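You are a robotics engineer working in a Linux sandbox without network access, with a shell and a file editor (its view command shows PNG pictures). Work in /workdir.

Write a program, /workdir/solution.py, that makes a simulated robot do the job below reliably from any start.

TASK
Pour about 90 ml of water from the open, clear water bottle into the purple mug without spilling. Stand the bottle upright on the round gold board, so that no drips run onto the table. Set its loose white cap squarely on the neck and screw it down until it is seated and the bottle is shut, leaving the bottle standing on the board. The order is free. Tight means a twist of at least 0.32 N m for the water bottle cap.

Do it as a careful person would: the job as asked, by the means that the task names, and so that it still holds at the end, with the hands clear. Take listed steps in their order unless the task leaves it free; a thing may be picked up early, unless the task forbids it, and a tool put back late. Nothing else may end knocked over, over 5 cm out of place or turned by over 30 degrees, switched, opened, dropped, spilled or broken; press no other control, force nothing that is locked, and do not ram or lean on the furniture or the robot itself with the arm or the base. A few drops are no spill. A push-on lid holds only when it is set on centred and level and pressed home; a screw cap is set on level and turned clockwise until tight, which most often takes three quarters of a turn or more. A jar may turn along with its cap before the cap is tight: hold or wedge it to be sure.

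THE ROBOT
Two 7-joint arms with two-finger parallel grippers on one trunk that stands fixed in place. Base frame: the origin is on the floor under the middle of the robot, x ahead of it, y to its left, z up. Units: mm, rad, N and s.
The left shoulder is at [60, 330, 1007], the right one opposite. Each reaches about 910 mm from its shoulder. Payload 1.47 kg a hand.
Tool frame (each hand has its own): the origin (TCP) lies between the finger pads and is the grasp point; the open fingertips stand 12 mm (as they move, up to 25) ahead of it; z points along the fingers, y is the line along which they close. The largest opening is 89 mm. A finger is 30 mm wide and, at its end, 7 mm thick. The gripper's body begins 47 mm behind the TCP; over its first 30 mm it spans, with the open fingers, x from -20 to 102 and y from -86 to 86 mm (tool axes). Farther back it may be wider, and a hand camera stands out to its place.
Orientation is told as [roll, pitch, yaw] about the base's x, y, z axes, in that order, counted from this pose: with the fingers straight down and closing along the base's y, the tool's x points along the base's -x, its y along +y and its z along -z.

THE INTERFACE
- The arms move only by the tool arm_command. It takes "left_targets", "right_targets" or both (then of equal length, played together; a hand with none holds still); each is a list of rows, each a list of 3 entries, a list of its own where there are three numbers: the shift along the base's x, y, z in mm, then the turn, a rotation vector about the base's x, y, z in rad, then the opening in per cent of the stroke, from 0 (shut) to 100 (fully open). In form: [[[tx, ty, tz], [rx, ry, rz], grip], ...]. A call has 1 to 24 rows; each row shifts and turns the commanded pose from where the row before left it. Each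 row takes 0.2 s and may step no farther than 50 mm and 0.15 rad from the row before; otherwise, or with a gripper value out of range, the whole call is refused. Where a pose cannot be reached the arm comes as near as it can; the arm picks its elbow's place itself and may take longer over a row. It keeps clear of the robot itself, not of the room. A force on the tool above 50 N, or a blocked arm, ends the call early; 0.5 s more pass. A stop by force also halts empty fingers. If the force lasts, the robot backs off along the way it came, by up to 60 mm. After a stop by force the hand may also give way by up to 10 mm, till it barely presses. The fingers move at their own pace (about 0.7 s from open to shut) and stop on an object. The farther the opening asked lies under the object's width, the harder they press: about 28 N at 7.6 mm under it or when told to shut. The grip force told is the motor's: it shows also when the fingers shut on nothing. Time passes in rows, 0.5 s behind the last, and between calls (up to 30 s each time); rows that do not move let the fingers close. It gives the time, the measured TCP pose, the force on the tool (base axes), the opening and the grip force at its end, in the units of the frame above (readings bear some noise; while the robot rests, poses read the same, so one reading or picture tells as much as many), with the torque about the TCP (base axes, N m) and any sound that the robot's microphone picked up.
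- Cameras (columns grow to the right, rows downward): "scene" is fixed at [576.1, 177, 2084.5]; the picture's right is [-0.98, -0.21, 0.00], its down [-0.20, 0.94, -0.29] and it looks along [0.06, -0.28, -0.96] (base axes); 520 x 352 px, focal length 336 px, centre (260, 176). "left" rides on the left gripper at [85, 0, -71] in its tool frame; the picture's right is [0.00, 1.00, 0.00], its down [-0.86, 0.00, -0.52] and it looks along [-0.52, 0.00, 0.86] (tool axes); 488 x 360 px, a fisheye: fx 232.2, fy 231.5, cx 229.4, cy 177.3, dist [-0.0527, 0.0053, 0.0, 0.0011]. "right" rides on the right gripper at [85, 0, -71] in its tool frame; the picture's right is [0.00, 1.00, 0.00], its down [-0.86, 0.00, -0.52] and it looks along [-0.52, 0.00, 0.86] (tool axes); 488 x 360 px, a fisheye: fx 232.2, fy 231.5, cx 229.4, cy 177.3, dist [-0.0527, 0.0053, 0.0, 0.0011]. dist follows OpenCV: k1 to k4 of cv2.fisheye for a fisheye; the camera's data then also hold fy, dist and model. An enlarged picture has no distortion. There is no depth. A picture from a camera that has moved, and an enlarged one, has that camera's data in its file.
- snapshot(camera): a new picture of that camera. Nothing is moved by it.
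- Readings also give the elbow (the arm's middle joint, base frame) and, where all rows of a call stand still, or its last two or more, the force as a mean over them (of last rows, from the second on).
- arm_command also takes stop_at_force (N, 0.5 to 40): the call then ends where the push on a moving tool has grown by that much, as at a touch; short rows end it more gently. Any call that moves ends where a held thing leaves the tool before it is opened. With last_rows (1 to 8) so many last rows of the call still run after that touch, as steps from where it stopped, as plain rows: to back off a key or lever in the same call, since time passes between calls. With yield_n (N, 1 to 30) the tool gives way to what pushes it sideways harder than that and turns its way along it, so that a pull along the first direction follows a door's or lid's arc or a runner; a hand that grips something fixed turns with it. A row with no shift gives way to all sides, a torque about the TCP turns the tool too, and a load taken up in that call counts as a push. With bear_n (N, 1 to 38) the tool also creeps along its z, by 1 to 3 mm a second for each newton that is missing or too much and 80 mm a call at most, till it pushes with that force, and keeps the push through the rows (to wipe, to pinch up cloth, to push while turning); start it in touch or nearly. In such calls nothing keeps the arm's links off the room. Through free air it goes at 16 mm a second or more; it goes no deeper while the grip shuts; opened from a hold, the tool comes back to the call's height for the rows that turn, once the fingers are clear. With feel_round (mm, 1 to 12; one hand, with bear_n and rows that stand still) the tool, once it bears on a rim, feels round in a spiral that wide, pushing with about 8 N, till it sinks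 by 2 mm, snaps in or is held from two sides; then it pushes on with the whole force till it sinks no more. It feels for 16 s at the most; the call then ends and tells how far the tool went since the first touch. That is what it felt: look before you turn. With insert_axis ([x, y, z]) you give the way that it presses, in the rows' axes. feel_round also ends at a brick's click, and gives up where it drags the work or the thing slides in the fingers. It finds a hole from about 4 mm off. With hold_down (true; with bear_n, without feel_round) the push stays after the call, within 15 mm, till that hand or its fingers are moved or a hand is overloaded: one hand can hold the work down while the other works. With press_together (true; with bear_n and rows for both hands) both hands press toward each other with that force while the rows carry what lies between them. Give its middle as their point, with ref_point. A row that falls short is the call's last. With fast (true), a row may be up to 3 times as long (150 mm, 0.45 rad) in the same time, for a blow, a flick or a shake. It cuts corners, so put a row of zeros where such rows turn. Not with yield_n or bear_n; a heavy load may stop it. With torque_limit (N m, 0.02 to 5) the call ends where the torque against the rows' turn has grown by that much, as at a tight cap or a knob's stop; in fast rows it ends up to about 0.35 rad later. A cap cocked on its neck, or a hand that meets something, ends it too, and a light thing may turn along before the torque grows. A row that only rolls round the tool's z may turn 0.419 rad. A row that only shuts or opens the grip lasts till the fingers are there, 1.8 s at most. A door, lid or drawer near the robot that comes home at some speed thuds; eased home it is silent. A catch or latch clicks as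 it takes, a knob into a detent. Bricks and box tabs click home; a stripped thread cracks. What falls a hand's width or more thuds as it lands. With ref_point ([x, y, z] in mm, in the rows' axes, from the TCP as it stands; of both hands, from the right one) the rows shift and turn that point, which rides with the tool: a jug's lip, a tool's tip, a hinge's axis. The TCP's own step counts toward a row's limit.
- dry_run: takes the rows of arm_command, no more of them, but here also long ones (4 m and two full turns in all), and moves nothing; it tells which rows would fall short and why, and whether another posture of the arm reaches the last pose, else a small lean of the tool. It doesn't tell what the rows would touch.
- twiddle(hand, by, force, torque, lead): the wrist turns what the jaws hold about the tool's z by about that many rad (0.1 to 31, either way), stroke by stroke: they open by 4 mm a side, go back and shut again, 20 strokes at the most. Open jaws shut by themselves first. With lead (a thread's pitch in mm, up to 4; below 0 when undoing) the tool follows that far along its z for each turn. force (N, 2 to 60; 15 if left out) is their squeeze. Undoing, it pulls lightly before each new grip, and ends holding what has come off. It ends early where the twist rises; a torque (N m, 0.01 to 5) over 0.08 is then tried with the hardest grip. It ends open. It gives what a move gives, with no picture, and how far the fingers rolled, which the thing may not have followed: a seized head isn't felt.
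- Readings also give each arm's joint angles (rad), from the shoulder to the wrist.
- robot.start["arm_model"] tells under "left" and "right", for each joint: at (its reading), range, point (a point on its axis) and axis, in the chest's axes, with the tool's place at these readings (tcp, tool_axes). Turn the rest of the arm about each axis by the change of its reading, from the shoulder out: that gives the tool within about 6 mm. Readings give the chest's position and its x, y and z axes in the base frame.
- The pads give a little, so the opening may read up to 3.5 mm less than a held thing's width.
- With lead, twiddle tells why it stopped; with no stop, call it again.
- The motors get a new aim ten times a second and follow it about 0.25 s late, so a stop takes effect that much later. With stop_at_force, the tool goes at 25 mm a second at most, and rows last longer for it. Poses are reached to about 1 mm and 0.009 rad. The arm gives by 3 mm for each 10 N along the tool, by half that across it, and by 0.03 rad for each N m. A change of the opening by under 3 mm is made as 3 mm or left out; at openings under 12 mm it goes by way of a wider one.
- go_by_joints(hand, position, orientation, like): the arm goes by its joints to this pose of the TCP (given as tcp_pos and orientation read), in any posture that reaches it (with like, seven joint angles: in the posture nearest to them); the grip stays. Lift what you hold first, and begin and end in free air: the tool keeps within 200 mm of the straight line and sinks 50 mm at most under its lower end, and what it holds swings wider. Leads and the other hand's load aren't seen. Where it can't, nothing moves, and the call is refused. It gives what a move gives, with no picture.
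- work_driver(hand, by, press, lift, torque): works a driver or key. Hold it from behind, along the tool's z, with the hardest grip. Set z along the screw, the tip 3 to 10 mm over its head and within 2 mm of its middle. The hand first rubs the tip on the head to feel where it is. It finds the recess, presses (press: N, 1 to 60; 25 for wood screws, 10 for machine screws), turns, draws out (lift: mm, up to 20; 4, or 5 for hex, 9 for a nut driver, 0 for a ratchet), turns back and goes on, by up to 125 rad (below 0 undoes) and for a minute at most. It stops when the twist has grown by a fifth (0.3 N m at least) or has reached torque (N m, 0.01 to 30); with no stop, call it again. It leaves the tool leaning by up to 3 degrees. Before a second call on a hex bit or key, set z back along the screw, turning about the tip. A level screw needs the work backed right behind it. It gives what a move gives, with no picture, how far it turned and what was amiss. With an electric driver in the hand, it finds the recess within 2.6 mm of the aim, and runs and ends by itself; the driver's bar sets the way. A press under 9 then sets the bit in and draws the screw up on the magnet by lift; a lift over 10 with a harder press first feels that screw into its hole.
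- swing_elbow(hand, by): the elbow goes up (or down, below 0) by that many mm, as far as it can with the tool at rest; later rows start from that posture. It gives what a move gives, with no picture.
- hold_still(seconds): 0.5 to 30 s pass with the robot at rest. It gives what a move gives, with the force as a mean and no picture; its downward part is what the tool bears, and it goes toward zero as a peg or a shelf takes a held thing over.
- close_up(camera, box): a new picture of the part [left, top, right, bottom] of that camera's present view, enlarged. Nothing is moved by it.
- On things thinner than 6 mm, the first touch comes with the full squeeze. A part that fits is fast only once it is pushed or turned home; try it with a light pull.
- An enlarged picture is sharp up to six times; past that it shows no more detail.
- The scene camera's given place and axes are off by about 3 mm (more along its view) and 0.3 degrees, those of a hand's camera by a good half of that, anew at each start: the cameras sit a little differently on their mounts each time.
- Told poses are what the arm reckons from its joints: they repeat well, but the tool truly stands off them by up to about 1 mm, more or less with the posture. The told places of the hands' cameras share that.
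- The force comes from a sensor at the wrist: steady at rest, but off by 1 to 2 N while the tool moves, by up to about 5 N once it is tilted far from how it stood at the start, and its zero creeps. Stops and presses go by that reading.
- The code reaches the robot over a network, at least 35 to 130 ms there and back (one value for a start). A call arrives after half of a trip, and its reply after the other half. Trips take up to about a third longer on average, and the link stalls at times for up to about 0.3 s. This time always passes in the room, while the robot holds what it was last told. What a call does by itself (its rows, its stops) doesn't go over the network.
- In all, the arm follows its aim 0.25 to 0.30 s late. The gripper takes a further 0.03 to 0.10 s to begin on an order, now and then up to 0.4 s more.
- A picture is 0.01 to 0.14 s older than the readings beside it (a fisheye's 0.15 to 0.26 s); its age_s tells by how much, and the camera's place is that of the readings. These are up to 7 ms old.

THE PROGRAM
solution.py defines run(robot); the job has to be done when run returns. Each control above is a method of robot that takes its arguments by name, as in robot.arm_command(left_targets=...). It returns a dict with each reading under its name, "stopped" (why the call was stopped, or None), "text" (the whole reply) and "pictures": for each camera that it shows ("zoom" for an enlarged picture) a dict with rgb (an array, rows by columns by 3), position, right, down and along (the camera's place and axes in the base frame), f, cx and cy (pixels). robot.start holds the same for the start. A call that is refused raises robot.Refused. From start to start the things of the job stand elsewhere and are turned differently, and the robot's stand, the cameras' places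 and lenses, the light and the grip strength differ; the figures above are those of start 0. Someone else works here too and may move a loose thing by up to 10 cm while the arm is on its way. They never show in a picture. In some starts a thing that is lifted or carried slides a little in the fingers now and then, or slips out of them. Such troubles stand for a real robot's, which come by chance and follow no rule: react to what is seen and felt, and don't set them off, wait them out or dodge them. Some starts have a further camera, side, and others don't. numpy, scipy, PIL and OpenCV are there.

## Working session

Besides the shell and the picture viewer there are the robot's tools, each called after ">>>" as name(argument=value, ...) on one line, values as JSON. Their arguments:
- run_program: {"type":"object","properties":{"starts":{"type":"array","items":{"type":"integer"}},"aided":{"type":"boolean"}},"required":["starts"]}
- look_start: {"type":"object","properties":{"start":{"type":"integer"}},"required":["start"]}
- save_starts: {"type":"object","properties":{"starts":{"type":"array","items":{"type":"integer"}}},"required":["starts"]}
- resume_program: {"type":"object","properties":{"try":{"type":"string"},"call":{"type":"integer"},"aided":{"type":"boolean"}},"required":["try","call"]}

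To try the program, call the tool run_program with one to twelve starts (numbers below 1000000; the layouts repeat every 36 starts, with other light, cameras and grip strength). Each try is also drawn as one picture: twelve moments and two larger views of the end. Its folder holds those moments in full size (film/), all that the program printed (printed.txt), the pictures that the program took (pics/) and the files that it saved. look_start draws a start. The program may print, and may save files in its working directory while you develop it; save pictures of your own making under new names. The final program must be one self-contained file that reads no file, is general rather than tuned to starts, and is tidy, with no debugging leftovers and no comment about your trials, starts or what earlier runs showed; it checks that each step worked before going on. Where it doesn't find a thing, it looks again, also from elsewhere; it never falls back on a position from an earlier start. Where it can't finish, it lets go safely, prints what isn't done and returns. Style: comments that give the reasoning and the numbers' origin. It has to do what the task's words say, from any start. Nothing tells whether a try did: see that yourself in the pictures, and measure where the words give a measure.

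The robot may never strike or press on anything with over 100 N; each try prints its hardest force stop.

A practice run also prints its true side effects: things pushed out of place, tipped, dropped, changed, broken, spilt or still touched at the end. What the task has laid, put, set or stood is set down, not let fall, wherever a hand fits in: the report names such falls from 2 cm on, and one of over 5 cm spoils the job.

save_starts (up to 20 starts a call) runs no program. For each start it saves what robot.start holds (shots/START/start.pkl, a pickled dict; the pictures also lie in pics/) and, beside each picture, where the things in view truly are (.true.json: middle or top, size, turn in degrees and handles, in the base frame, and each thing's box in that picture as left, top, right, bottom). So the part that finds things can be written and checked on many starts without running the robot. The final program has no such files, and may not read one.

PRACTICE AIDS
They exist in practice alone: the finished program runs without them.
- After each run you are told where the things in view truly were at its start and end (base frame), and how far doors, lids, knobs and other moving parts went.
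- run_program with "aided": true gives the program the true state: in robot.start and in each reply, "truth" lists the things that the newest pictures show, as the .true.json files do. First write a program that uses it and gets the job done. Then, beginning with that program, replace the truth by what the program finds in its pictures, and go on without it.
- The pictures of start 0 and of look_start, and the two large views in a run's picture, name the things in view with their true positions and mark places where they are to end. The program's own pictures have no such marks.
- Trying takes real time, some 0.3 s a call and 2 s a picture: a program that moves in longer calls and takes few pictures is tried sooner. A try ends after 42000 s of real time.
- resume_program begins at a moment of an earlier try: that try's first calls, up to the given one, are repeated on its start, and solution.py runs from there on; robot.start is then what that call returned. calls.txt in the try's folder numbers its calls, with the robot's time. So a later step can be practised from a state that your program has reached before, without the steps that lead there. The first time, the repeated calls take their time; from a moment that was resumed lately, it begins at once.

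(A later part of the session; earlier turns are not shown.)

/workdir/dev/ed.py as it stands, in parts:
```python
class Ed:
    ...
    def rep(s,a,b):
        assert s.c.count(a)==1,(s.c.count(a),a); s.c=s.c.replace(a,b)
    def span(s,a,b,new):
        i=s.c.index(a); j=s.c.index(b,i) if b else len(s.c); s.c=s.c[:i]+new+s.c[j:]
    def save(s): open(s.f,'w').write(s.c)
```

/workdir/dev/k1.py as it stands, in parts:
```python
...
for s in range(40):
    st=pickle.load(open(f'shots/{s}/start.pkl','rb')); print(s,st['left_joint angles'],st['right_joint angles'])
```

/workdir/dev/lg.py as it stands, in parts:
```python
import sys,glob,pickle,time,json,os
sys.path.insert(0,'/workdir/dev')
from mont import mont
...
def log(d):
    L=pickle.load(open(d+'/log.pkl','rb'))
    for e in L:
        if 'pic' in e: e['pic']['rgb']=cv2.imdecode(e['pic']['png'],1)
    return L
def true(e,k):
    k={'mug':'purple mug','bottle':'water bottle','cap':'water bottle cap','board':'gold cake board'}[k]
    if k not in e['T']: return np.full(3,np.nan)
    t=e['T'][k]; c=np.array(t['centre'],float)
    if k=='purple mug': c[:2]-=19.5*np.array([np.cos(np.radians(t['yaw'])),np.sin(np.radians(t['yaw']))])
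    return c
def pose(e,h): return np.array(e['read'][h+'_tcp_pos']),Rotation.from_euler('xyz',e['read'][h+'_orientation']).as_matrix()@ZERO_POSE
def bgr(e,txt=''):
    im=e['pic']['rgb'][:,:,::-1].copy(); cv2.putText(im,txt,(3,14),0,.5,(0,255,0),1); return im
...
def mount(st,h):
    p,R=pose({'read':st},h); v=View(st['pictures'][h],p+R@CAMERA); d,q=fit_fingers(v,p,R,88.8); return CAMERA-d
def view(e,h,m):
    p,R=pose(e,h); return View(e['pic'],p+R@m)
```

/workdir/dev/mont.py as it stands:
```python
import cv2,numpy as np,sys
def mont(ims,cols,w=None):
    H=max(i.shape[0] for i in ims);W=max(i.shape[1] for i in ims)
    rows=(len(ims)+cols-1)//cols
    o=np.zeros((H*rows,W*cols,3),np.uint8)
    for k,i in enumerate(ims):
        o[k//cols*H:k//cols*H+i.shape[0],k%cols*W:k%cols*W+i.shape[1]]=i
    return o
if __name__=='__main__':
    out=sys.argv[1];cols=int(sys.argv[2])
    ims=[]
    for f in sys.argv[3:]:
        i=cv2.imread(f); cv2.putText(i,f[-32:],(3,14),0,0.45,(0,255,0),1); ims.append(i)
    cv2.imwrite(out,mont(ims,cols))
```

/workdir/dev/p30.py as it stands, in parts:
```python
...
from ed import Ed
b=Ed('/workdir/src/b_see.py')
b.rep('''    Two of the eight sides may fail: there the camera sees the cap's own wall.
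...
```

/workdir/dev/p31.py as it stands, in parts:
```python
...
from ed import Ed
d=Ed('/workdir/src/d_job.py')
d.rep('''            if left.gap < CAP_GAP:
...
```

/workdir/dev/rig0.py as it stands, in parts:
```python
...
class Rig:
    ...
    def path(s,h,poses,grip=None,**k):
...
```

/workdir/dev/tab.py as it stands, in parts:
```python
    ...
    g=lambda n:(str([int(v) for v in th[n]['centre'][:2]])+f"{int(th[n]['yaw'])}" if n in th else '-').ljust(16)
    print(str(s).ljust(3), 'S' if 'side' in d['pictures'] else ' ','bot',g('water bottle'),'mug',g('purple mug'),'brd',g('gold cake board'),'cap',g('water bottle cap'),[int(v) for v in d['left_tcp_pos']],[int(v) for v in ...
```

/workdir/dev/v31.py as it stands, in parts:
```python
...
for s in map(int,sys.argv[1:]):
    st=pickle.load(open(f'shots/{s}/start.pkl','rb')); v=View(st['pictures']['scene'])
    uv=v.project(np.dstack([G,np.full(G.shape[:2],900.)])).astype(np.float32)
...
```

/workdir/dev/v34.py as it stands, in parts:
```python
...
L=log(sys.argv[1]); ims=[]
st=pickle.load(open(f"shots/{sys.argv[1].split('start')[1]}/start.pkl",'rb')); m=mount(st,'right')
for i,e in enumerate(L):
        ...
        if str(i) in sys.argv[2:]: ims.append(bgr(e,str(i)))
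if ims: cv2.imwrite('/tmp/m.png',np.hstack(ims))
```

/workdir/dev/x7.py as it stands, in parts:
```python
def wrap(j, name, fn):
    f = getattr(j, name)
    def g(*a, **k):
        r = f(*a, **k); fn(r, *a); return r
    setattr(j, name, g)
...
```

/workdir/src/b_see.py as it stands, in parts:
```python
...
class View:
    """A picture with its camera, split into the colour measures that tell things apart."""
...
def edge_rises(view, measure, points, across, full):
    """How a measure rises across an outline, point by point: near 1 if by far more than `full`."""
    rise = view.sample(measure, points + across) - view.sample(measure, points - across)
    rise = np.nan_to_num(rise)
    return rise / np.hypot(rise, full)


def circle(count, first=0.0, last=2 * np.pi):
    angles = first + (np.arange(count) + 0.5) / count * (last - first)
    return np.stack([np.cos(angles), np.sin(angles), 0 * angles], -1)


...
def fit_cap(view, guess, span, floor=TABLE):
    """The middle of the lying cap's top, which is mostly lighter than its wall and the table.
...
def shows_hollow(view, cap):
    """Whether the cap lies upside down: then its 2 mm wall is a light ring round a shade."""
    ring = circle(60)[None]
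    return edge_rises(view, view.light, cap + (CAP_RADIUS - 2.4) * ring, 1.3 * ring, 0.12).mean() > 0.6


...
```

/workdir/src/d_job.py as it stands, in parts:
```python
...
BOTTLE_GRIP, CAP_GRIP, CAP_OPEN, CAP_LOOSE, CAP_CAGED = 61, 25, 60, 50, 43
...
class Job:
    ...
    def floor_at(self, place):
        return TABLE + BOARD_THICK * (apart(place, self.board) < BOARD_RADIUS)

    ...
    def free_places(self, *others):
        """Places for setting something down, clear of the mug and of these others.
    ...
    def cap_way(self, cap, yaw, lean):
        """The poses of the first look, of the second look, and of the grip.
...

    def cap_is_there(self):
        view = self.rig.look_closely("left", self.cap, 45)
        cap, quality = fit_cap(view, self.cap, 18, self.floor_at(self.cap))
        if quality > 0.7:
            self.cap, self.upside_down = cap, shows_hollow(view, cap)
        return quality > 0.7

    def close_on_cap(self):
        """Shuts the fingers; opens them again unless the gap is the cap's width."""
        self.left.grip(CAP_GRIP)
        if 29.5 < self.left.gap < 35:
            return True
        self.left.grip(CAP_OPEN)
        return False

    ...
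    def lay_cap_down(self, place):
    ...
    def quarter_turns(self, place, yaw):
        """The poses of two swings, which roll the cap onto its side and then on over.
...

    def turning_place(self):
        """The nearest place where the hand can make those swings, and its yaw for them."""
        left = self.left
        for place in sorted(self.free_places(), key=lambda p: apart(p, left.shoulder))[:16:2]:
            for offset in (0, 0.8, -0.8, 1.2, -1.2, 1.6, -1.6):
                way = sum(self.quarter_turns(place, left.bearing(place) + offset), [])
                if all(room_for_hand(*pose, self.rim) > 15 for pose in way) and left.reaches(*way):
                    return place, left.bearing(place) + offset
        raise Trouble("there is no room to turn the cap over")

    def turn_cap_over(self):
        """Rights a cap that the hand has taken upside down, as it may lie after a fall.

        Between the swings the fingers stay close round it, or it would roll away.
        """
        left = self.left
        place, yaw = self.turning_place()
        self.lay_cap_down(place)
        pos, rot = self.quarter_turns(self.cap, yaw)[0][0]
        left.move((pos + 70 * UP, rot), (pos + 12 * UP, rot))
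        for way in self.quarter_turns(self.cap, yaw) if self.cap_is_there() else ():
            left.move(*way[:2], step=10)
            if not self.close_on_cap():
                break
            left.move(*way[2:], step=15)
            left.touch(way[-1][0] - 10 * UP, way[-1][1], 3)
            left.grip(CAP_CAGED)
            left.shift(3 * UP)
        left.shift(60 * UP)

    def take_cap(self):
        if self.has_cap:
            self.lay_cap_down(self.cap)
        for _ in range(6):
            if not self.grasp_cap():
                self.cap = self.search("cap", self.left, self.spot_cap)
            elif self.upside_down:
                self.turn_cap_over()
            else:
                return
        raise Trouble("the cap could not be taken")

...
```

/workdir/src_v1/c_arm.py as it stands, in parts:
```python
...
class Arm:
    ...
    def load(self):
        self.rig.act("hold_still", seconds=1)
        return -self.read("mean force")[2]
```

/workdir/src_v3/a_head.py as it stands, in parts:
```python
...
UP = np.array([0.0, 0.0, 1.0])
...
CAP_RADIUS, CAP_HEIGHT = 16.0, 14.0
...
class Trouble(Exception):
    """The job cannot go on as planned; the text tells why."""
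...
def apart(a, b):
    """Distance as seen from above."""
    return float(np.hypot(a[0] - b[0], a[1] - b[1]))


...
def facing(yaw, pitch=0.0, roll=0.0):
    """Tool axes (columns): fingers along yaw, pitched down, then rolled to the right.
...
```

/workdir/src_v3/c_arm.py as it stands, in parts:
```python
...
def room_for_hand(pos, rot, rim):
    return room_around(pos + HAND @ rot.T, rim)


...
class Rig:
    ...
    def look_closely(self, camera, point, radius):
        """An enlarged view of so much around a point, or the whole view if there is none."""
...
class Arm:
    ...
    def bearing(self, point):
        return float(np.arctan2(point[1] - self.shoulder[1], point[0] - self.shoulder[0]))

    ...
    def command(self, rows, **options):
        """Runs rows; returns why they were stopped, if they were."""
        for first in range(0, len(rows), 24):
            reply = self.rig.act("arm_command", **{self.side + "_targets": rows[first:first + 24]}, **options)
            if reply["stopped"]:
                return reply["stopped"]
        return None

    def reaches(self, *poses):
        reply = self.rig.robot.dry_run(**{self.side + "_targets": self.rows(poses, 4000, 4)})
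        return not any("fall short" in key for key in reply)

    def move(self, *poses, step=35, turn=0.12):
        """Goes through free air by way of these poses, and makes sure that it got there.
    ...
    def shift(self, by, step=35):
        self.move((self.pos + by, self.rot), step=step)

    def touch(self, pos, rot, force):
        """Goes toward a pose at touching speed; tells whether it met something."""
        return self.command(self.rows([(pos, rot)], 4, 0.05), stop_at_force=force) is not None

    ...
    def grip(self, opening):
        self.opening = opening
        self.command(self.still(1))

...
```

>>> run_program(starts=[34,29,5,35,2,3,4,19,23,25], aided=true)

```text
start 34: the program ran to its end; ended at 188 s after 121 calls; force stops 0; side effects: none; picture: runs/025_start34/film.png
truly, at the start (base frame, mm): water bottle middle [519.0, 287.0, 1006.0], turned -162.0 degrees; purple mug middle [683.0, -374.0, 946.0], turned 102.0 degrees; gold cake board middle [878.0, -62.0, 901.0], turned -18.0 degrees; water bottle cap middle [538.0, -118.0, 907.0], turned 0.0 degrees
truly, at the end (base frame, mm): water bottle middle [872.0, -65.0, 1009.0], turned 169.0 degrees; purple mug middle [683.0, -374.0, 946.0], turned 102.0 degrees; gold cake board middle [878.0, -62.0, 901.0], turned -18.0 degrees; water bottle cap middle [872.0, -65.0, 1110.0], turned 85.0 degrees; shaker lid middle [285.0, 780.0, 1093.0], turned 0.0 degrees; shaker cup middle [285.0, 780.0, 1005.0], turned 0.0 degrees
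truly, parts that move: gas lighter trigger slides from 0 (shut) to 6 (open) mm: -0 at the start, -0 to -0 on the way, -0 at the end
W 0 55 91 | S T 14.5 14.5 [ 5.9 -0.5  1.8]ok | tw 4.70 | gap58.8 F16 H [11.3  4.6  0.6] q0.63 e1.3 DONE

start 29: the program ran to its end; ended at 442 s after 318 calls; force stops 0; side effects: none; picture: runs/025_start29/film.png
truly, at the start (base frame, mm): water bottle middle [875.0, 210.0, 1006.0], turned 45.0 degrees; purple mug middle [816.0, -434.0, 946.0], turned 163.0 degrees; gold cake board middle [876.0, -108.0, 901.0], turned 124.0 degrees; water bottle cap middle [638.0, -118.0, 907.0], turned 0.0 degrees
truly, at the end (base frame, mm): water bottle middle [877.0, -107.0, 1009.0], turned 15.0 degrees; purple mug middle [816.0, -434.0, 946.0], turned 163.0 degrees; gold cake board middle [876.0, -108.0, 901.0], turned 124.0 degrees; water bottle cap middle [877.0, -107.0, 1110.0], turned 21.0 degrees; shaker lid middle [385.0, 780.0, 1093.0], turned 0.0 degrees; shaker cup middle [385.0, 780.0, 1005.0], turned 0.0 degrees
truly, parts that move: gas lighter trigger slides from 0 (shut) to 6 (open) mm: -0 at the start, -0 to -0 on the way, -0 at the end
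TROUBLE 111 the left arm does not reach [648. 226. 992.]
TROUBLE 222 the left arm does not reach [648. 226. 993.]
W | S pl T pl pr pl pl pl pr pl T 12.9 12.8 [ 4.1 -1.5  0.4]ok | tw 4.70 | gap58.1 F15 H [ 4.9  0.4 -1.7] q0.65 e1.9 DONE

start 5: the program ran to its end; ended at 258 s after 190 calls; force stops 0; side effects: none; picture: runs/025_start5/film.png
truly, at the start (base frame, mm): water bottle middle [914.0, 168.0, 1006.0], turned 122.0 degrees; purple mug middle [333.0, -92.0, 946.0], turned 156.0 degrees; gold cake board middle [897.0, -124.0, 901.0], turned -39.0 degrees; water bottle cap middle [544.0, 137.0, 907.0], turned -45.0 degrees
truly, at the end (base frame, mm): water bottle middle [897.0, -123.0, 1009.0], turned 67.0 degrees; purple mug middle [333.0, -92.0, 946.0], turned 156.0 degrees; gold cake board middle [897.0, -124.0, 901.0], turned -39.0 degrees; water bottle cap middle [897.0, -123.0, 1110.0], turned 25.0 degrees
truly, parts that move: gas lighter trigger slides from 0 (shut) to 6 (open) mm: -0 at the start, -0 to -0 on the way, -0 at the end
W | S pl T FLIP180 FLIP0 T 14.2 5.4 [ 5.5 -0.3  0.1]ok | tw 4.43 | gap58.0 F15 H [14.3  3.5 -0.8] q0.62 e1.8 DONE

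start 35: the program ran to its end; ended at 516 s after 354 calls; force stops 0; side effects: none; picture: runs/025_start35/film.png
truly, at the start (base frame, mm): water bottle middle [613.0, 259.0, 1006.0], turned -52.0 degrees; purple mug middle [696.0, -367.0, 946.0], turned 133.0 degrees; gold cake board middle [802.0, -72.0, 901.0], turned -172.0 degrees; water bottle cap middle [638.0, -168.0, 907.0], turned 0.0 degrees
truly, at the end (base frame, mm): water bottle middle [800.0, -76.0, 1009.0], turned -83.0 degrees; purple mug middle [696.0, -367.0, 946.0], turned 133.0 degrees; gold cake board middle [802.0, -72.0, 901.0], turned -172.0 degrees; water bottle cap middle [800.0, -76.0, 1110.0], turned 40.0 degrees; shaker lid middle [385.0, 730.0, 1093.0], turned 0.0 degrees; shaker cup middle [385.0, 730.0, 1005.0], turned 0.0 degrees
truly, parts that move: gas lighter trigger slides from 0 (shut) to 6 (open) mm: -0 at the start, -0 to -0 on the way, -0 at the end
TROUBLE 48 the left arm does not reach [635. 271. 935.]
TROUBLE 259 the cap could not be taken
W | S T pl pr pl FLIP0 FLIP180 FLIP0 FLIP180 FLIP0 pl pr pl T 14.1 5.4 [ 5.7 -0.5 -0.8]ok | tw 4.61 | gap59.1 F16 H [14.4  3.1 -0.1] q0.70 e1.6 DONE

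start 2: the program ran to its end; ended at 170 s after 107 calls; force stops 0; side effects: none; picture: runs/025_start2/film.png
truly, at the start (base frame, mm): water bottle middle [539.0, 257.0, 1006.0], turned -109.0 degrees; purple mug middle [633.0, -466.0, 946.0], turned 18.0 degrees; gold cake board middle [859.0, -53.0, 901.0], turned -7.0 degrees; water bottle cap middle [588.0, -118.0, 907.0], turned 0.0 degrees
truly, at the end (base frame, mm): water bottle middle [856.0, -56.0, 1009.0], turned -135.0 degrees; purple mug middle [633.0, -466.0, 946.0], turned 18.0 degrees; gold cake board middle [859.0, -53.0, 901.0], turned -7.0 degrees; water bottle cap middle [856.0, -56.0, 1110.0], turned 89.0 degrees; shaker lid middle [335.0, 780.0, 1093.0], turned 0.0 degrees; shaker cup middle [335.0, 780.0, 1005.0], turned 0.0 degrees
truly, parts that move: gas lighter trigger slides from 0 (shut) to 6 (open) mm: -0 at the start, -0 to -0 on the way, -0 at the end
W | S T 25.9 T 13.6 4.8 [ 4.7 -0.   0.5]ok | tw 4.59 | gap58.0 F17 H [13.9  3.8 -0.9] q0.68 e1.3 DONE

start 3: the program ran to its end; ended at 205 s after 140 calls; force stops 0; side effects: none; picture: runs/025_start3/film.png
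truly, at the start (base frame, mm): water bottle middle [705.0, 263.0, 1006.0], turned 88.0 degrees; purple mug middle [675.0, -356.0, 946.0], turned -61.0 degrees; gold cake board middle [778.0, 79.0, 901.0], turned 175.0 degrees; water bottle cap middle [588.0, -68.0, 907.0], turned 0.0 degrees
truly, at the end (base frame, mm): water bottle middle [776.0, 86.0, 1009.0], turned 82.0 degrees; purple mug middle [675.0, -356.0, 946.0], turned -61.0 degrees; gold cake board middle [778.0, 79.0, 901.0], turned 175.0 degrees; water bottle cap middle [776.0, 86.0, 1110.0], turned 77.0 degrees; shaker lid middle [335.0, 830.0, 1093.0], turned 0.0 degrees
truly, parts that move: gas lighter trigger slides from 0 (shut) to 6 (open) mm: -0 at the start, -0 to -0 on the way, -0 at the end
W RENEW | S T pl T 10.4 3.6 [3.7 0.4 0.7]ok | tw 4.61 | gap58.3 F13 H [ 8.4  2.2 -1.3] q0.36 e1.7 DONE

start 4: the program ran to its end; ended at 343 s after 115 calls; force stops 0; side effects: none; picture: runs/025_start4/film.png
truly, at the start (base frame, mm): water bottle middle [634.0, 84.0, 1006.0], turned -26.0 degrees; purple mug middle [638.0, -408.0, 946.0], turned -154.0 degrees; gold cake board middle [853.0, -17.0, 901.0], turned 84.0 degrees
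truly, at the end (base frame, mm): water bottle middle [855.0, -13.0, 1009.0], turned -30.0 degrees; purple mug middle [638.0, -408.0, 946.0], turned -154.0 degrees; gold cake board middle [853.0, -17.0, 901.0], turned 84.0 degrees; water bottle cap middle [855.0, -13.0, 1110.0], turned 63.0 degrees; shaker lid middle [385.0, 780.0, 1093.0], turned 0.0 degrees; shaker cup middle [385.0, 780.0, 1005.0], turned 0.0 degrees
truly, parts that move: gas lighter trigger slides from 0 (shut) to 6 (open) mm: -0 at the start, -0 to -0 on the way, -0 at the end
cocked 4.328 the twist at the wrist rose to the torque asked for {'name': 'water bottle cap', 'centre': [503.0, 104.0, 1152.0], 'size': [32.0, 32.0, 14.0], 'yaw': 123.0, 'tilt': 3, 'foot_top_z': [1144.0, 1160.0]}
W | S T 14.0 5.5 [ 5.5 -0.4  0.1]ok | tw 0.02 -3.02? 2.85 -3.84? 3.70 -4.70? 5.06 | gap58.0 F15 H [12.4 -3.2 -4. ] q0.67 e2.3 DONE

start 19: the program ran to its end; ended at 187 s after 134 calls; force stops 0; side effects: none; picture: runs/025_start19/film.png
truly, at the start (base frame, mm): water bottle middle [581.0, 421.0, 1006.0], turned 117.0 degrees; purple mug middle [678.0, -242.0, 946.0], turned 11.0 degrees; gold cake board middle [613.0, 132.0, 901.0], turned 127.0 degrees; water bottle cap middle [588.0, -68.0, 907.0], turned 0.0 degrees
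truly, at the end (base frame, mm): water bottle middle [692.0, 117.0, 1009.0], turned 87.0 degrees; purple mug middle [678.0, -242.0, 946.0], turned 11.0 degrees; gold cake board middle [696.0, 126.0, 901.0], turned 127.0 degrees; water bottle cap middle [692.0, 117.0, 1110.0], turned 86.0 degrees; shaker lid middle [335.0, 830.0, 1093.0], turned 0.0 degrees
truly, parts that move: gas lighter trigger slides from 0 (shut) to 6 (open) mm: -0 at the start, -0 to -0 on the way, -0 at the end
W | S pl T 12.7 12.9 [4.7 0.4 1. ]ok | tw 4.59 | gap58.8 F15 H [10.6  3.6 -0.3] q0.70 e2.3 DONE

start 23: the program ran to its end; ended at 168 s after 131 calls; force stops 0; side effects: none; picture: runs/025_start23/film.png
truly, at the start (base frame, mm): water bottle middle [823.0, 276.0, 1006.0], turned 139.0 degrees; purple mug middle [803.0, -243.0, 946.0], turned -96.0 degrees; gold cake board middle [843.0, 72.0, 901.0], turned -8.0 degrees; water bottle cap middle [638.0, -68.0, 907.0], turned 0.0 degrees
truly, at the end (base frame, mm): water bottle middle [844.0, 73.0, 1009.0], turned 104.0 degrees; purple mug middle [803.0, -243.0, 946.0], turned -96.0 degrees; gold cake board middle [843.0, 72.0, 901.0], turned -9.0 degrees; water bottle cap middle [844.0, 73.0, 1110.0], turned 74.0 degrees; shaker lid middle [385.0, 830.0, 1093.0], turned 0.0 degrees
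truly, parts that move: gas lighter trigger slides from 0 (shut) to 6 (open) mm: -0 at the start, -0 to -0 on the way, -0 at the end
W | S pl T 13.0 4.4 [ 4.9 -0.4  0.2]ok | tw 4.61 | gap58.5 F17 H [14.2  3.4 -0.2] q0.67 e1.4 DONE

start 25: the program ran to its end; ended at 213 s after 161 calls; force stops 0; side effects: none; picture: runs/025_start25/film.png
truly, at the start (base frame, mm): water bottle middle [808.0, 214.0, 1006.0], turned -155.0 degrees; purple mug middle [555.0, -284.0, 946.0], turned 131.0 degrees; gold cake board middle [821.0, -76.0, 901.0], turned 156.0 degrees; water bottle cap middle [588.0, -118.0, 907.0], turned 0.0 degrees
truly, at the end (base frame, mm): water bottle middle [817.0, -63.0, 1009.0], turned 150.0 degrees; purple mug middle [555.0, -284.0, 946.0], turned 131.0 degrees; gold cake board middle [821.0, -76.0, 901.0], turned 156.0 degrees; water bottle cap middle [817.0, -63.0, 1110.0], turned 63.0 degrees
truly, parts that move: gas lighter trigger slides from 0 (shut) to 6 (open) mm: -0 at the start, -0 to -0 on the way, -0 at the end
W RENEW | S pl T 14.4 6.2 [ 5.9 -0.4 -0.2]ok | tw 4.59 | gap58.3 F15 H [14.5  3.6 -0.9] q0.37 e1.5 DONE
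```

```bash
cd /workdir; python3 dev/lg.py runs/025_start29 96 116 | cut -c1-170; python3 dev/lg.py runs/025_start35 36 52 | cut -c1-170; python3 - <<'E'
import sys; sys.path.insert(0,'/workdir/dev')
from lg import *
for d,a,b in (('runs/025_start29',100,112),('runs/025_start35',40,48)):
    L=log(d)
    for i in range(a,b):
        e=L[i]
        if e['name']=='dry_run': print(i,e['text'][:150].replace('\n',' '))
        elif e['name']=='arm_command': print(i,np.array(e['read']['left_joint angles']),e['read']['left_orientation'],e['read']['left_elbow'],[l for l in e['text'].split('\n') if 'short' in l or 'reach' in l])
E
```

```text
96 100.8 close_up left look_closely<cap_is_there<turn_cap_over<g<g<cap_bo [629.8 213.  942.4] [-0.4  0.1 -0.6] 52.6 B [ -66.9  515.1 -504.7] 
97 102.7 arm_comm left turn_cap_over<g<g<cap_bottle [628.  212.3 926.6] [-0.4  0.2 -0.2] 52.6 B  
98 103.9 arm_comm left grip<close_on_cap<turn_cap_over<g<g [628.  212.7 926.9] [-0.6  0.2 -0.1] 32.0 B  
99 108.3 arm_comm left turn_cap_over<g<g<cap_bottle [653.7 230.9 934.1] [ 0.1 -0.4  0.2] 32.0 B  
100 109.7 arm_comm left touch<turn_cap_over<g<g<cap_bottle [655.3 231.8 929.8] [ 0.2 -0.1  0.2] 32.0 B  stopped in row 3 (left hand): the force on the tool changed by as 
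101 110.8 arm_comm left grip<turn_cap_over<g<g<cap_bottle [654.2 232.1 930. ] [ 0.2 -0.4 -0.1] 37.8 B  
102 112.0 arm_comm left shift<turn_cap_over<g<g [654.5 231.9 932.3] [-0.1 -0.2 -0.1] 37.8 B  
103 116.0 arm_comm left turn_cap_over<g<g<cap_bottle [621.6 209.2 926.4] [-0.5  0.5 -0.5] 37.8 B  
104 117.0 arm_comm left grip<close_on_cap<turn_cap_over<g<g [621.7 209.2 926.3] [-0.5  0.3 -0.4] 32.0 B  
105 121.7 arm_comm left turn_cap_over<g<g<cap_bottle [647.2 226.6 932.9] [ 0.4 -0.5 -0.3] 32.0 B  
106 122.9 arm_comm left touch<turn_cap_over<g<g<cap_bottle [647.5 226.5 929.3] [ 0.  -0.7  0.6] 32.0 B  stopped in row 3 (left hand): the force on the tool changed by as 
107 123.9 arm_comm left grip<turn_cap_over<g<g<cap_bottle [647.5 226.6 929.3] [ 0.2 -0.4 -0.5] 37.8 B  
108 125.1 arm_comm left shift<turn_cap_over<g<g [647.7 226.5 932.1] [ 0.3 -0.5 -0.2] 37.8 B  
109 126.2 arm_comm left shift<turn_cap_over<g<g [646.1 226.2 961.2] [ 0.4 -0.3  0. ] 37.8 B  
110 127.2 arm_comm left shift<turn_cap_over<g<g [645.  226.6 966.5] [ 0.3 -0.3 -0.2] 37.8 B  
111 128.4 arm_comm left grip<free_left<let_go [645.1 226.6 966.5] [ 0.3 -0.2 -0.1] 88.9 B  
112 129.2 arm_comm left park<g<free_left<let_go [644.6 227.5 968.6] [ 0.3 -0.2  0.2] 88.9 B  
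113 132.0 go_by_jo left change_posture<park<g<free_left<let_go [ 339.6  469.9 1290.1] [ 0.2 -0.1 -0.3] 88.9 B  
114 133.4 arm_comm right lift_bottle<lower_onto_board<stand_on_board<onto_b [ 534.3 -480.7 1140.9] [-0.7 -1.6 -1.8] 58.5 B  
115 133.4 snapshot scene spot_round<spot_mug<glance_at_mug<lower_onto_board [ 534.3 -480.7 1140.9] [-0.7 -1.6 -1.8] 58.5 B [-4.9 -0.7  4.9] 
116 133.4 close_up scene look_closely<spot_round<spot_mug<glance_at_mug<low [ 534.3 -480.7 1140.9] [-0.7 -1.6 -1.8] 58.5 B [-4.9 -0.7  4.9] 
36 45.0 dry_run left reaches<turning_place<turn_cap_over<g<g<cap_bottle [ 597.9 -135.5 1040.7] [ 0.3 -0.1 -0.1] 32.0 B  
37 45.0 dry_run left reaches<turning_place<turn_cap_over<g<g<cap_bottle [ 597.9 -135.5 1040.7] [ 0.3 -0.1 -0.1] 32.0 B  
38 49.5 arm_comm left lay_cap_down<turn_cap_over<g<g [615.2 263.8 960.3] [ 0.2 -0.1 -0.1] 32.0 B  
39 52.2 arm_comm left touch<lay_cap_down<turn_cap_over<g<g [618.7 260.7 929.3] [0.7 0.1 0.1] 32.0 B  stopped in row 10 (left hand): the force on the tool changed by as mu
40 53.2 arm_comm left grip<lay_cap_down<turn_cap_over<g<g [618.5 261.7 929.2] [ 0.6  0.  -0.4] 53.2 B  
41 55.1 arm_comm left lay_cap_down<turn_cap_over<g<g [ 581.4  293.3 1040.1] [ 0.3 -0.1 -0.2] 53.2 B  
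42 59.1 arm_comm left turn_cap_over<g<g<cap_bottle [609.6 251.8 941.6] [-3.5  1.5 -1.1] 53.2 B  
43 59.1 snapshot left look_closely<cap_is_there<turn_cap_over<g<g<cap_bo [609.6 251.8 941.6] [-3.5  1.5 -1.1] 53.2 B [ -85.   524.5 -543. ] 
44 59.1 close_up left look_closely<cap_is_there<turn_cap_over<g<g<cap_bo [609.6 251.8 941.6] [-3.5  1.5 -1.1] 53.2 B [ -85.   524.5 -543. ] 
45 61.2 arm_comm left turn_cap_over<g<g<cap_bottle [610.1 250.2 927.5] [-3.8  1.5 -1. ] 53.2 B  
46 62.7 arm_comm left grip<close_on_cap<turn_cap_over<g<g [610.2 250.2 927.5] [-3.9  1.7 -0.9] 32.0 B  
47 67.1 arm_comm left turn_cap_over<g<g<cap_bottle [641.6 271.5 953.3] [-3.7 -2.9 22.2] 32.0 B  
48 68.5 arm_comm left grip<free_left<let_go [641.8 272.  953.7] [-4.2 -3.6 22.9] 88.8 B  
49 69.9 arm_comm left park<g<free_left<let_go [642.9 279.2 985.5] [ 1.6 -0.9  0.2] 88.8 B  
50 74.1 go_by_jo left change_posture<park<g<free_left<let_go [ 340.2  470.  1289.2] [-0.6  0.2 -0.7] 88.8 B  
51 75.5 arm_comm right lift_bottle<lower_onto_board<stand_on_board<onto_b [ 533.7 -479.9 1141.8] [ 0.   0.1 -2.9] 59.5 B  
52 75.5 snapshot scene spot_round<spot_mug<glance_at_mug<lower_onto_board [ 533.7 -479.9 1141.8] [ 0.   0.1 -2.9] 59.5 B [-4.8  0.1  5.4] 
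100 [-0.1  1.1  0.6  0.5 -0.1  1.9  0.8] [0.002, -0.52, -2.533] [343.1, 336.9, 1098.1] []
101 [-0.1  1.1  0.6  0.6 -0.1  1.9  0.8] [0.002, -0.522, -2.533] [342.0, 338.9, 1102.0] []
102 [-0.1  1.1  0.6  0.5 -0.1  2.   0.8] [0.002, -0.52, -2.533] [342.9, 337.1, 1099.2] []
103 [ 0.1  0.2  0.4  2.1 -1.6  0.9  2.2] [0.012, 1.045, -2.515] [175.1, 297.1, 1279.9] []
104 [ 0.1  0.2  0.4  2.1 -1.6  0.9  2.2] [0.012, 1.045, -2.515] [175.1, 297.1, 1279.9] []
105 [-0.2  1.   0.5  0.7 -0.1  1.9  0.8] [0.0, -0.522, -2.529] [332.0, 345.9, 1125.9] []
106 [-0.2  1.   0.5  0.7 -0.1  1.9  0.8] [0.0, -0.522, -2.529] [331.7, 346.8, 1127.0] []
107 [-0.2  1.   0.5  0.7 -0.1  1.9  0.8] [0.0, -0.526, -2.529] [332.9, 346.9, 1125.1] []
108 [-0.2  1.   0.5  0.7 -0.1  1.9  0.8] [0.0, -0.526, -2.529] [333.0, 345.9, 1123.9] []
109 [-0.   1.2  0.5  0.3 -0.1  2.1  0.8] [0.002, -0.524, -2.529] [348.1, 316.9, 1081.0] ['left hand out of reach, approached as far as the arm can: row 2 (row 2: the arm is stretched; short by 31.0 mm and 0.0 rad)']
110 [-0.1  1.1  0.5  0.4 -0.1  2.1  0.8] [0.0, -0.525, -2.529] [345.1, 322.8, 1093.9] ['left hand out of reach, approached as far as the arm can: row 1 (row 1: the arm is stretched; short by 26.0 mm and 0.0 rad)']
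111 [-0.1  1.1  0.5  0.4 -0.1  2.1  0.8] [0.0, -0.525, -2.529] [344.0, 323.1, 1094.0] []
40 [-0.1  0.1  0.2  2.1  0.4  0.6 -0.9] [-0.004, 0.421, 2.431] [155.1, 332.0, 1289.1] []
41 [-0.2 -0.1  0.1  2.   0.4  0.9 -0.9] [0.005, 0.415, 2.426] [88.8, 328.0, 1303.0] []
42 [-1.4 -0.9  1.6  2.3 -0.4  0.2  1.6] [-0.002, 1.051, -2.465] [79.0, 101.0, 1196.0] []
45 [-1.4 -0.9  1.7  2.3 -0.4  0.2  1.6] [-0.002, 1.051, -2.465] [82.9, 95.0, 1188.0] []
46 [-1.4 -0.9  1.7  2.3 -0.4  0.2  1.6] [-0.002, 1.051, -2.465] [82.9, 95.0, 1188.0] []
47 [-2.8 -0.9  2.4  1.   0.8  1.9  0.4] [0.033, -0.419, -2.484] [302.0, 273.8, 1171.9] []
```

```bash
cd /workdir; cat > dev/v35.py <<'E'
import sys; sys.path.insert(0,'/workdir/dev')
from lg import *
L=log(sys.argv[1]); ims=[]
st=pickle.load(open(f"shots/{sys.argv[1].split('start')[1]}/start.pkl",'rb')); m=mount(st,'left')
for i,e in enumerate(L):
    if e['name']=='close_up' and 'cap_is_there' in e['stack']:
        v=view(e,'left',m); c=true(e,'cap'); cap,q=fit_cap(v,c,18); ring=circle(60)[None]
        h=edge_rises(v, v.light, cap + (CAP_RADIUS - 2.4) * ring, 1.3 * ring, 0.12).mean()
        t=e['T']['water bottle cap']['tilt']
        print(i,e['stack'][3],c,'tilt',t,'q%.2f h%.2f'%(q,h),'err',(cap-c)[:2])
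        ims.append(cv2.resize(bgr(e,f'{i} t{t} h{h:.2f}'),(260,260)))
while len(ims)%6: ims.append(0*ims[0])
cv2.imwrite('/tmp/m.png',np.vstack([np.hstack(ims[i:i+6]) for i in range(0,len(ims),6)]))
E
python3 dev/v35.py runs/025_start35
```

```text
29 take_cap [ 638. -168.  907.] tilt 0 q0.98 h0.00 err [-1.6 -1.1]
32 take_cap [ 638. -168.  907.] tilt 0 q0.98 h0.02 err [-1.  -0.8]
44 g [620. 260. 907.] tilt 0 q0.97 h0.13 err [-0.4 -1.7]
94 take_cap [661. 285. 907.] tilt 180 q0.75 h0.72 err [-0.3 -1.1]
102 take_cap [661. 285. 907.] tilt 180 q0.98 h0.93 err [ 0.3 -0.5]
105 take_cap [661. 285. 907.] tilt 180 q0.95 h0.97 err [-0.1 -1.1]
117 g [620. 262. 907.] tilt 180 q0.96 h0.96 err [-0.9 -2.1]
134 take_cap [617. 263. 907.] tilt 0 q0.98 h0.04 err [-0.2 -1.2]
137 take_cap [617. 263. 907.] tilt 0 q0.96 h0.64 err [-0.7 -1.3]
149 g [619. 262. 907.] tilt 0 q0.96 h-0.09 err [-1.  -2.4]
166 take_cap [619. 261. 907.] tilt 180 q0.98 h0.91 err [ 0.2 -1.2]
169 take_cap [619. 261. 907.] tilt 180 q0.95 h0.98 err [-0.6 -0.8]
181 g [620. 261. 907.] tilt 180 q0.95 h0.95 err [-1.1 -1.8]
198 take_cap [615. 262. 907.] tilt 0 q0.98 h0.05 err [ 0.3 -1.5]
201 take_cap [615. 262. 907.] tilt 0 q0.97 h0.63 err [ 0.4 -1.4]
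213 g [620. 262. 907.] tilt 0 q0.97 h0.09 err [-0.9 -2.6]
230 take_cap [618. 261. 907.] tilt 180 q0.98 h0.93 err [ 0.  -1.2]
233 take_cap [618. 261. 907.] tilt 180 q0.95 h0.97 err [-0.2 -1.1]
245 g [620. 261. 907.] tilt 180 q0.96 h0.96 err [-1.2 -2.8]
305 take_cap [620. 259. 907.] tilt 0 q0.98 h-0.09 err [ 0.5 -1.2]
308 take_cap [620. 259. 907.] tilt 0 q0.97 h0.55 err [-0.3 -0.8]
```

View /tmp/m.png

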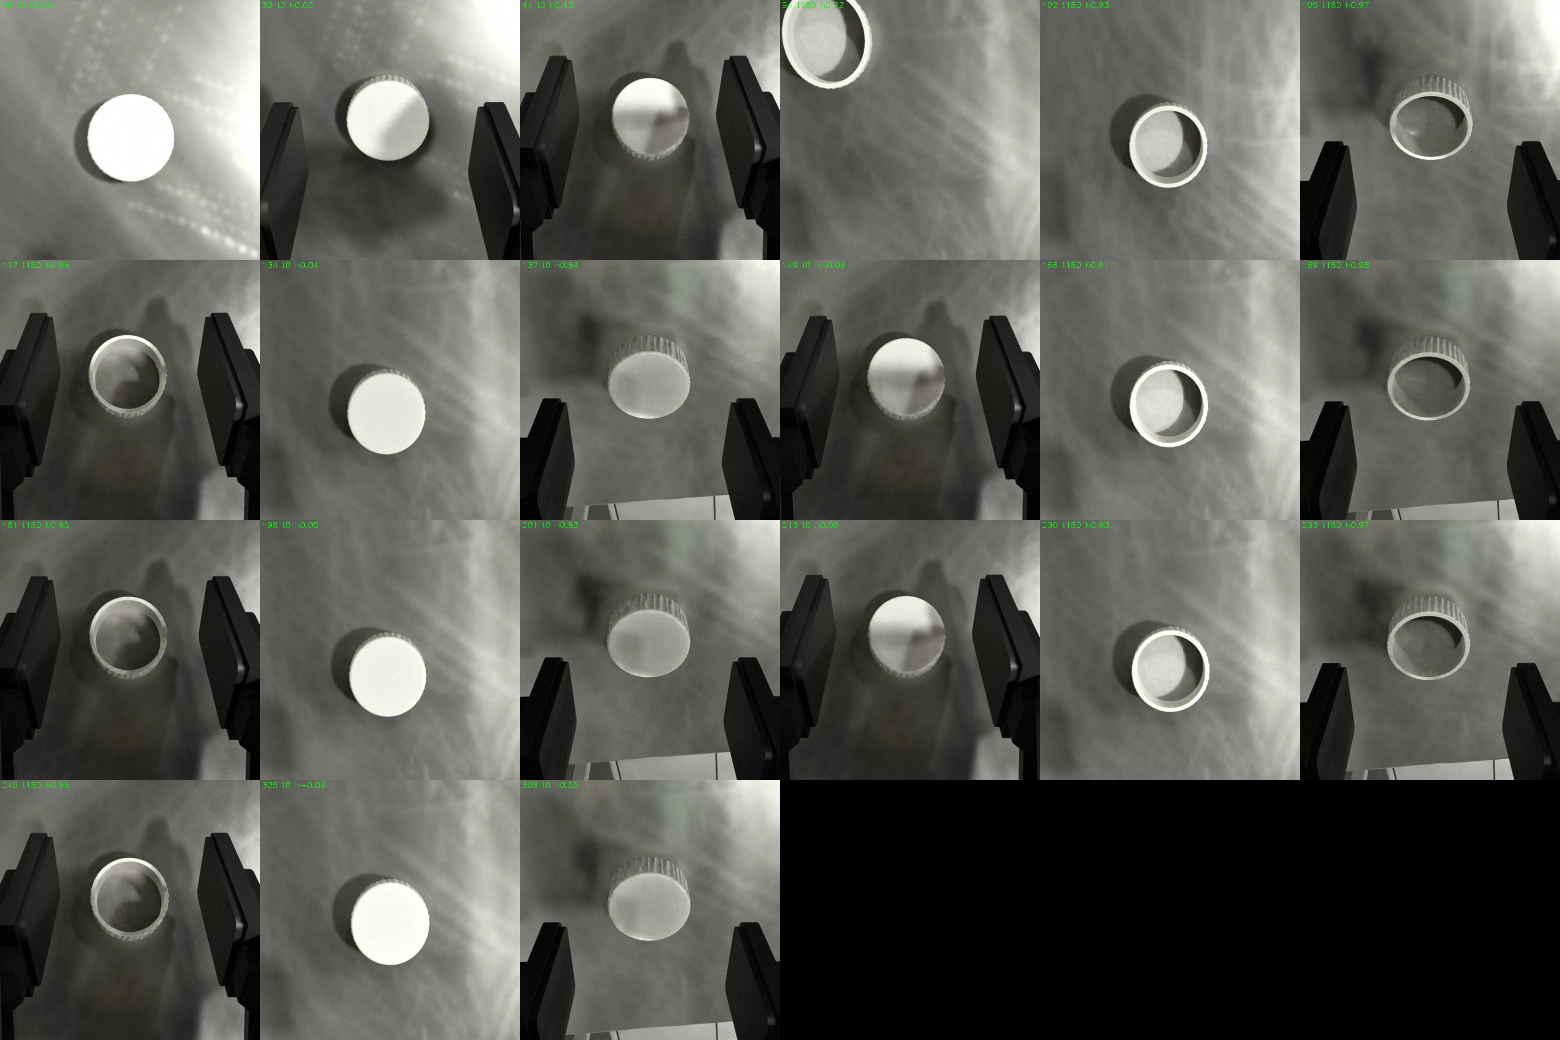

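```bash
cd /workdir; cat > dev/v36.py <<'E'
import sys; sys.path.insert(0,'/workdir/dev')
from lg import *
R=[]
for d in sys.argv[1:]:
    try: L=log(d)
    except Exception: continue
    s=int(d.split('start')[1])
    if not os.path.exists(f'shots/{s}/start.pkl'): m=None
    else: m=mount(pickle.load(open(f"shots/{s}/start.pkl",'rb')),'left')
    for i,e in enumerate(L):
        if e['name']=='close_up' and 'cap_is_there' in e['stack']:
            v=view(e,'left',m) if m is not None else View(e['pic']); c=true(e,'cap')
            if np.isnan(c[0]): continue
            cap,q=fit_cap(v,c,8,c[2]-7); ring=circle(60)[None]
            if q<0.7: continue
            h=[edge_rises(v, v.light, cap + (CAP_RADIUS - 2.4) * ring, 1.3 * ring, f).mean() for f in (0.12,0.25,0.4)]
            R.append((d[5:],i,e['T']['water bottle cap']['tilt'],*np.round(h,2),round(pose(e,'left')[0][2])))
up=[r for r in R if r[2]<30]; dn=[r for r in R if r[2]>150]
print(len(up),len(dn))
for r in sorted(up,key=lambda r:-r[4])[:7]: print('up',*r)
for r in sorted(dn,key=lambda r:r[4])[:9]: print('dn',*r)
E
python3 dev/v36.py runs/019_start* runs/02*_start*
```

```text
143 43
up 025_start35 137 0 0.64 0.4 0.27 956
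up 025_start35 201 0 0.63 0.39 0.27 955
up 022_start6 107 0 0.52 0.34 0.24 957
up 025_start35 308 0 0.55 0.33 0.22 956
up 024_start17 240 0 0.48 0.31 0.22 956
up 022_start17 98 0 0.46 0.29 0.2 956
up 022_start19 140 0 0.47 0.27 0.18 956
dn 025_start5 114 180 0.68 0.6 0.52 956
dn 025_start35 94 180 0.72 0.63 0.56 1037
dn 025_start5 125 180 0.82 0.63 0.49 942
dn 022_start18 101 176 0.89 0.73 0.6 1035
dn 022_start18 109 176 0.9 0.74 0.62 1036
dn 022_start18 126 180 0.9 0.74 0.6 942
dn 024_start29 197 180 0.9 0.75 0.62 1036
dn 021_start0 241 180 0.91 0.77 0.65 1039
dn 022_start19 106 180 0.91 0.77 0.65 1036
```

```bash
cd /workdir; cat >> dev/v36.py <<'E'
for name,sel in (('high',lambda r:r[6]>1000),('low',lambda r:r[6]<1000)):
    print(name,[(round(max(r[k] for r in up if sel(r)),2),round(min(r[k] for r in dn if sel(r)),2)) for k in (3,4,5)])
E
python3 dev/v36.py runs/019_start* runs/02*_start* | tail -2
```

```text
high [(np.float32(0.27), np.float32(0.72)), (np.float32(0.18), np.float32(0.63)), (np.float32(0.12), np.float32(0.56))]
low [(np.float32(0.64), np.float32(0.68)), (np.float32(0.4), np.float32(0.6)), (np.float32(0.27), np.float32(0.49))]
```

```bash
cd /workdir; cat > dev/p32.py <<'E'
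import sys; sys.path.insert(0,'/workdir/dev')
from ed import Ed
b=Ed('/workdir/src/b_see.py')
b.rep("1.3 * ring, 0.12).mean() > 0.6","1.3 * ring, 0.25).mean() > 0.4")
b.save()
d=Ed('/workdir/src/d_job.py')
d.span('''    def cap_is_there(self):''','''    def close_on_cap''','''    def cap_is_there(self):
        """Notes where the cap lies, and which way up unless the hand is so low as to shade it."""
        view = self.rig.look_closely("left", self.cap, 45)
        cap, quality = fit_cap(view, self.cap, 18, self.floor_at(self.cap))
        if quality > 0.7:
            self.cap = cap
            if self.left.pos[2] > cap[2] + 80:
                self.upside_down = shows_hollow(view, cap)
        return quality > 0.7

''')
d.span('''    def turning_place(self):''','''    def take_cap(self):''','''    def turning_place(self):
        """A place where the hand can make those swings, and its yaw for them.

        They are in reach up to about 630 mm from the shoulder. Within that the place
        lies far to the right, as the camera sweeps low toward the clutter on the left.
        """
        left = self.left
        places = [p for p in self.free_places() if apart(p, left.shoulder) < 680]
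        for place in sorted(places, key=lambda p: (max(apart(p, left.shoulder), 630), p[1]))[::3]:
            for yaw in left.bearing(place) + np.array([0, 0.8, 1.2, 1.5]):
                way = self.cap_way(place + CAP_HEIGHT * UP, yaw, self.cap_lean)
                way += way[:1] + sum(self.quarter_turns(place + 15 * facing(yaw)[:, 2], yaw), [])
                if all(room_for_hand(*pose, self.rim) > 15 for pose in way) and left.reaches(*way):
                    return place, yaw
        raise Trouble("there is no room to turn the cap over")

    def turn_cap_over(self):
        """Rights a cap that the hand has taken upside down, as it may lie after a fall.

        Between the swings the fingers stay close round it, or it would roll away.
        """
        left = self.left
        place, yaw = self.turning_place()
        self.cap_yaw = yaw
        self.lay_cap_down(place)
        pos, rot = self.quarter_turns(self.cap, yaw)[0][0]
        left.move((pos + 70 * UP, rot), (pos + 12 * UP, rot))
        for way in self.quarter_turns(self.cap, yaw) if self.cap_is_there() else ():
            left.move(*way[:2], step=10)
            if not self.close_on_cap():
                break
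            left.move(*way[2:], step=15)
            left.touch(way[-1][0] - 10 * UP, way[-1][1], 3)
            left.grip(CAP_CAGED)
            left.shift(3 * UP)
        left.move((left.pos + 20 * UP, left.rot), self.cap_way(self.cap, yaw, self.cap_lean)[0])

''')
d.save()
E
python3 dev/p32.py; cp dev/x5.py dev/x7.py; cat >> dev/x7.py <<'E'
def hooks(j, S):
    j.filled = True
    wrap(j, 'turning_place', lambda r: note2('flip at', r[0], round(r[1], 2)))
    f = j.take_cap; n = [0]
    def g():
        f()
        if not n[0]:
            n[0] = 1; j.turn_cap_over(); f(); j.lay_cap_down(j.cap); j.cap_on = j.tight = True
    j.take_cap = g
    j.set_cap_on = lambda: None
    def sb(): j.on_board = True
    j.stand_on_board = sb
note2 = print
E
dev/b.sh dev/x7.py
```

```text
(no output)
```

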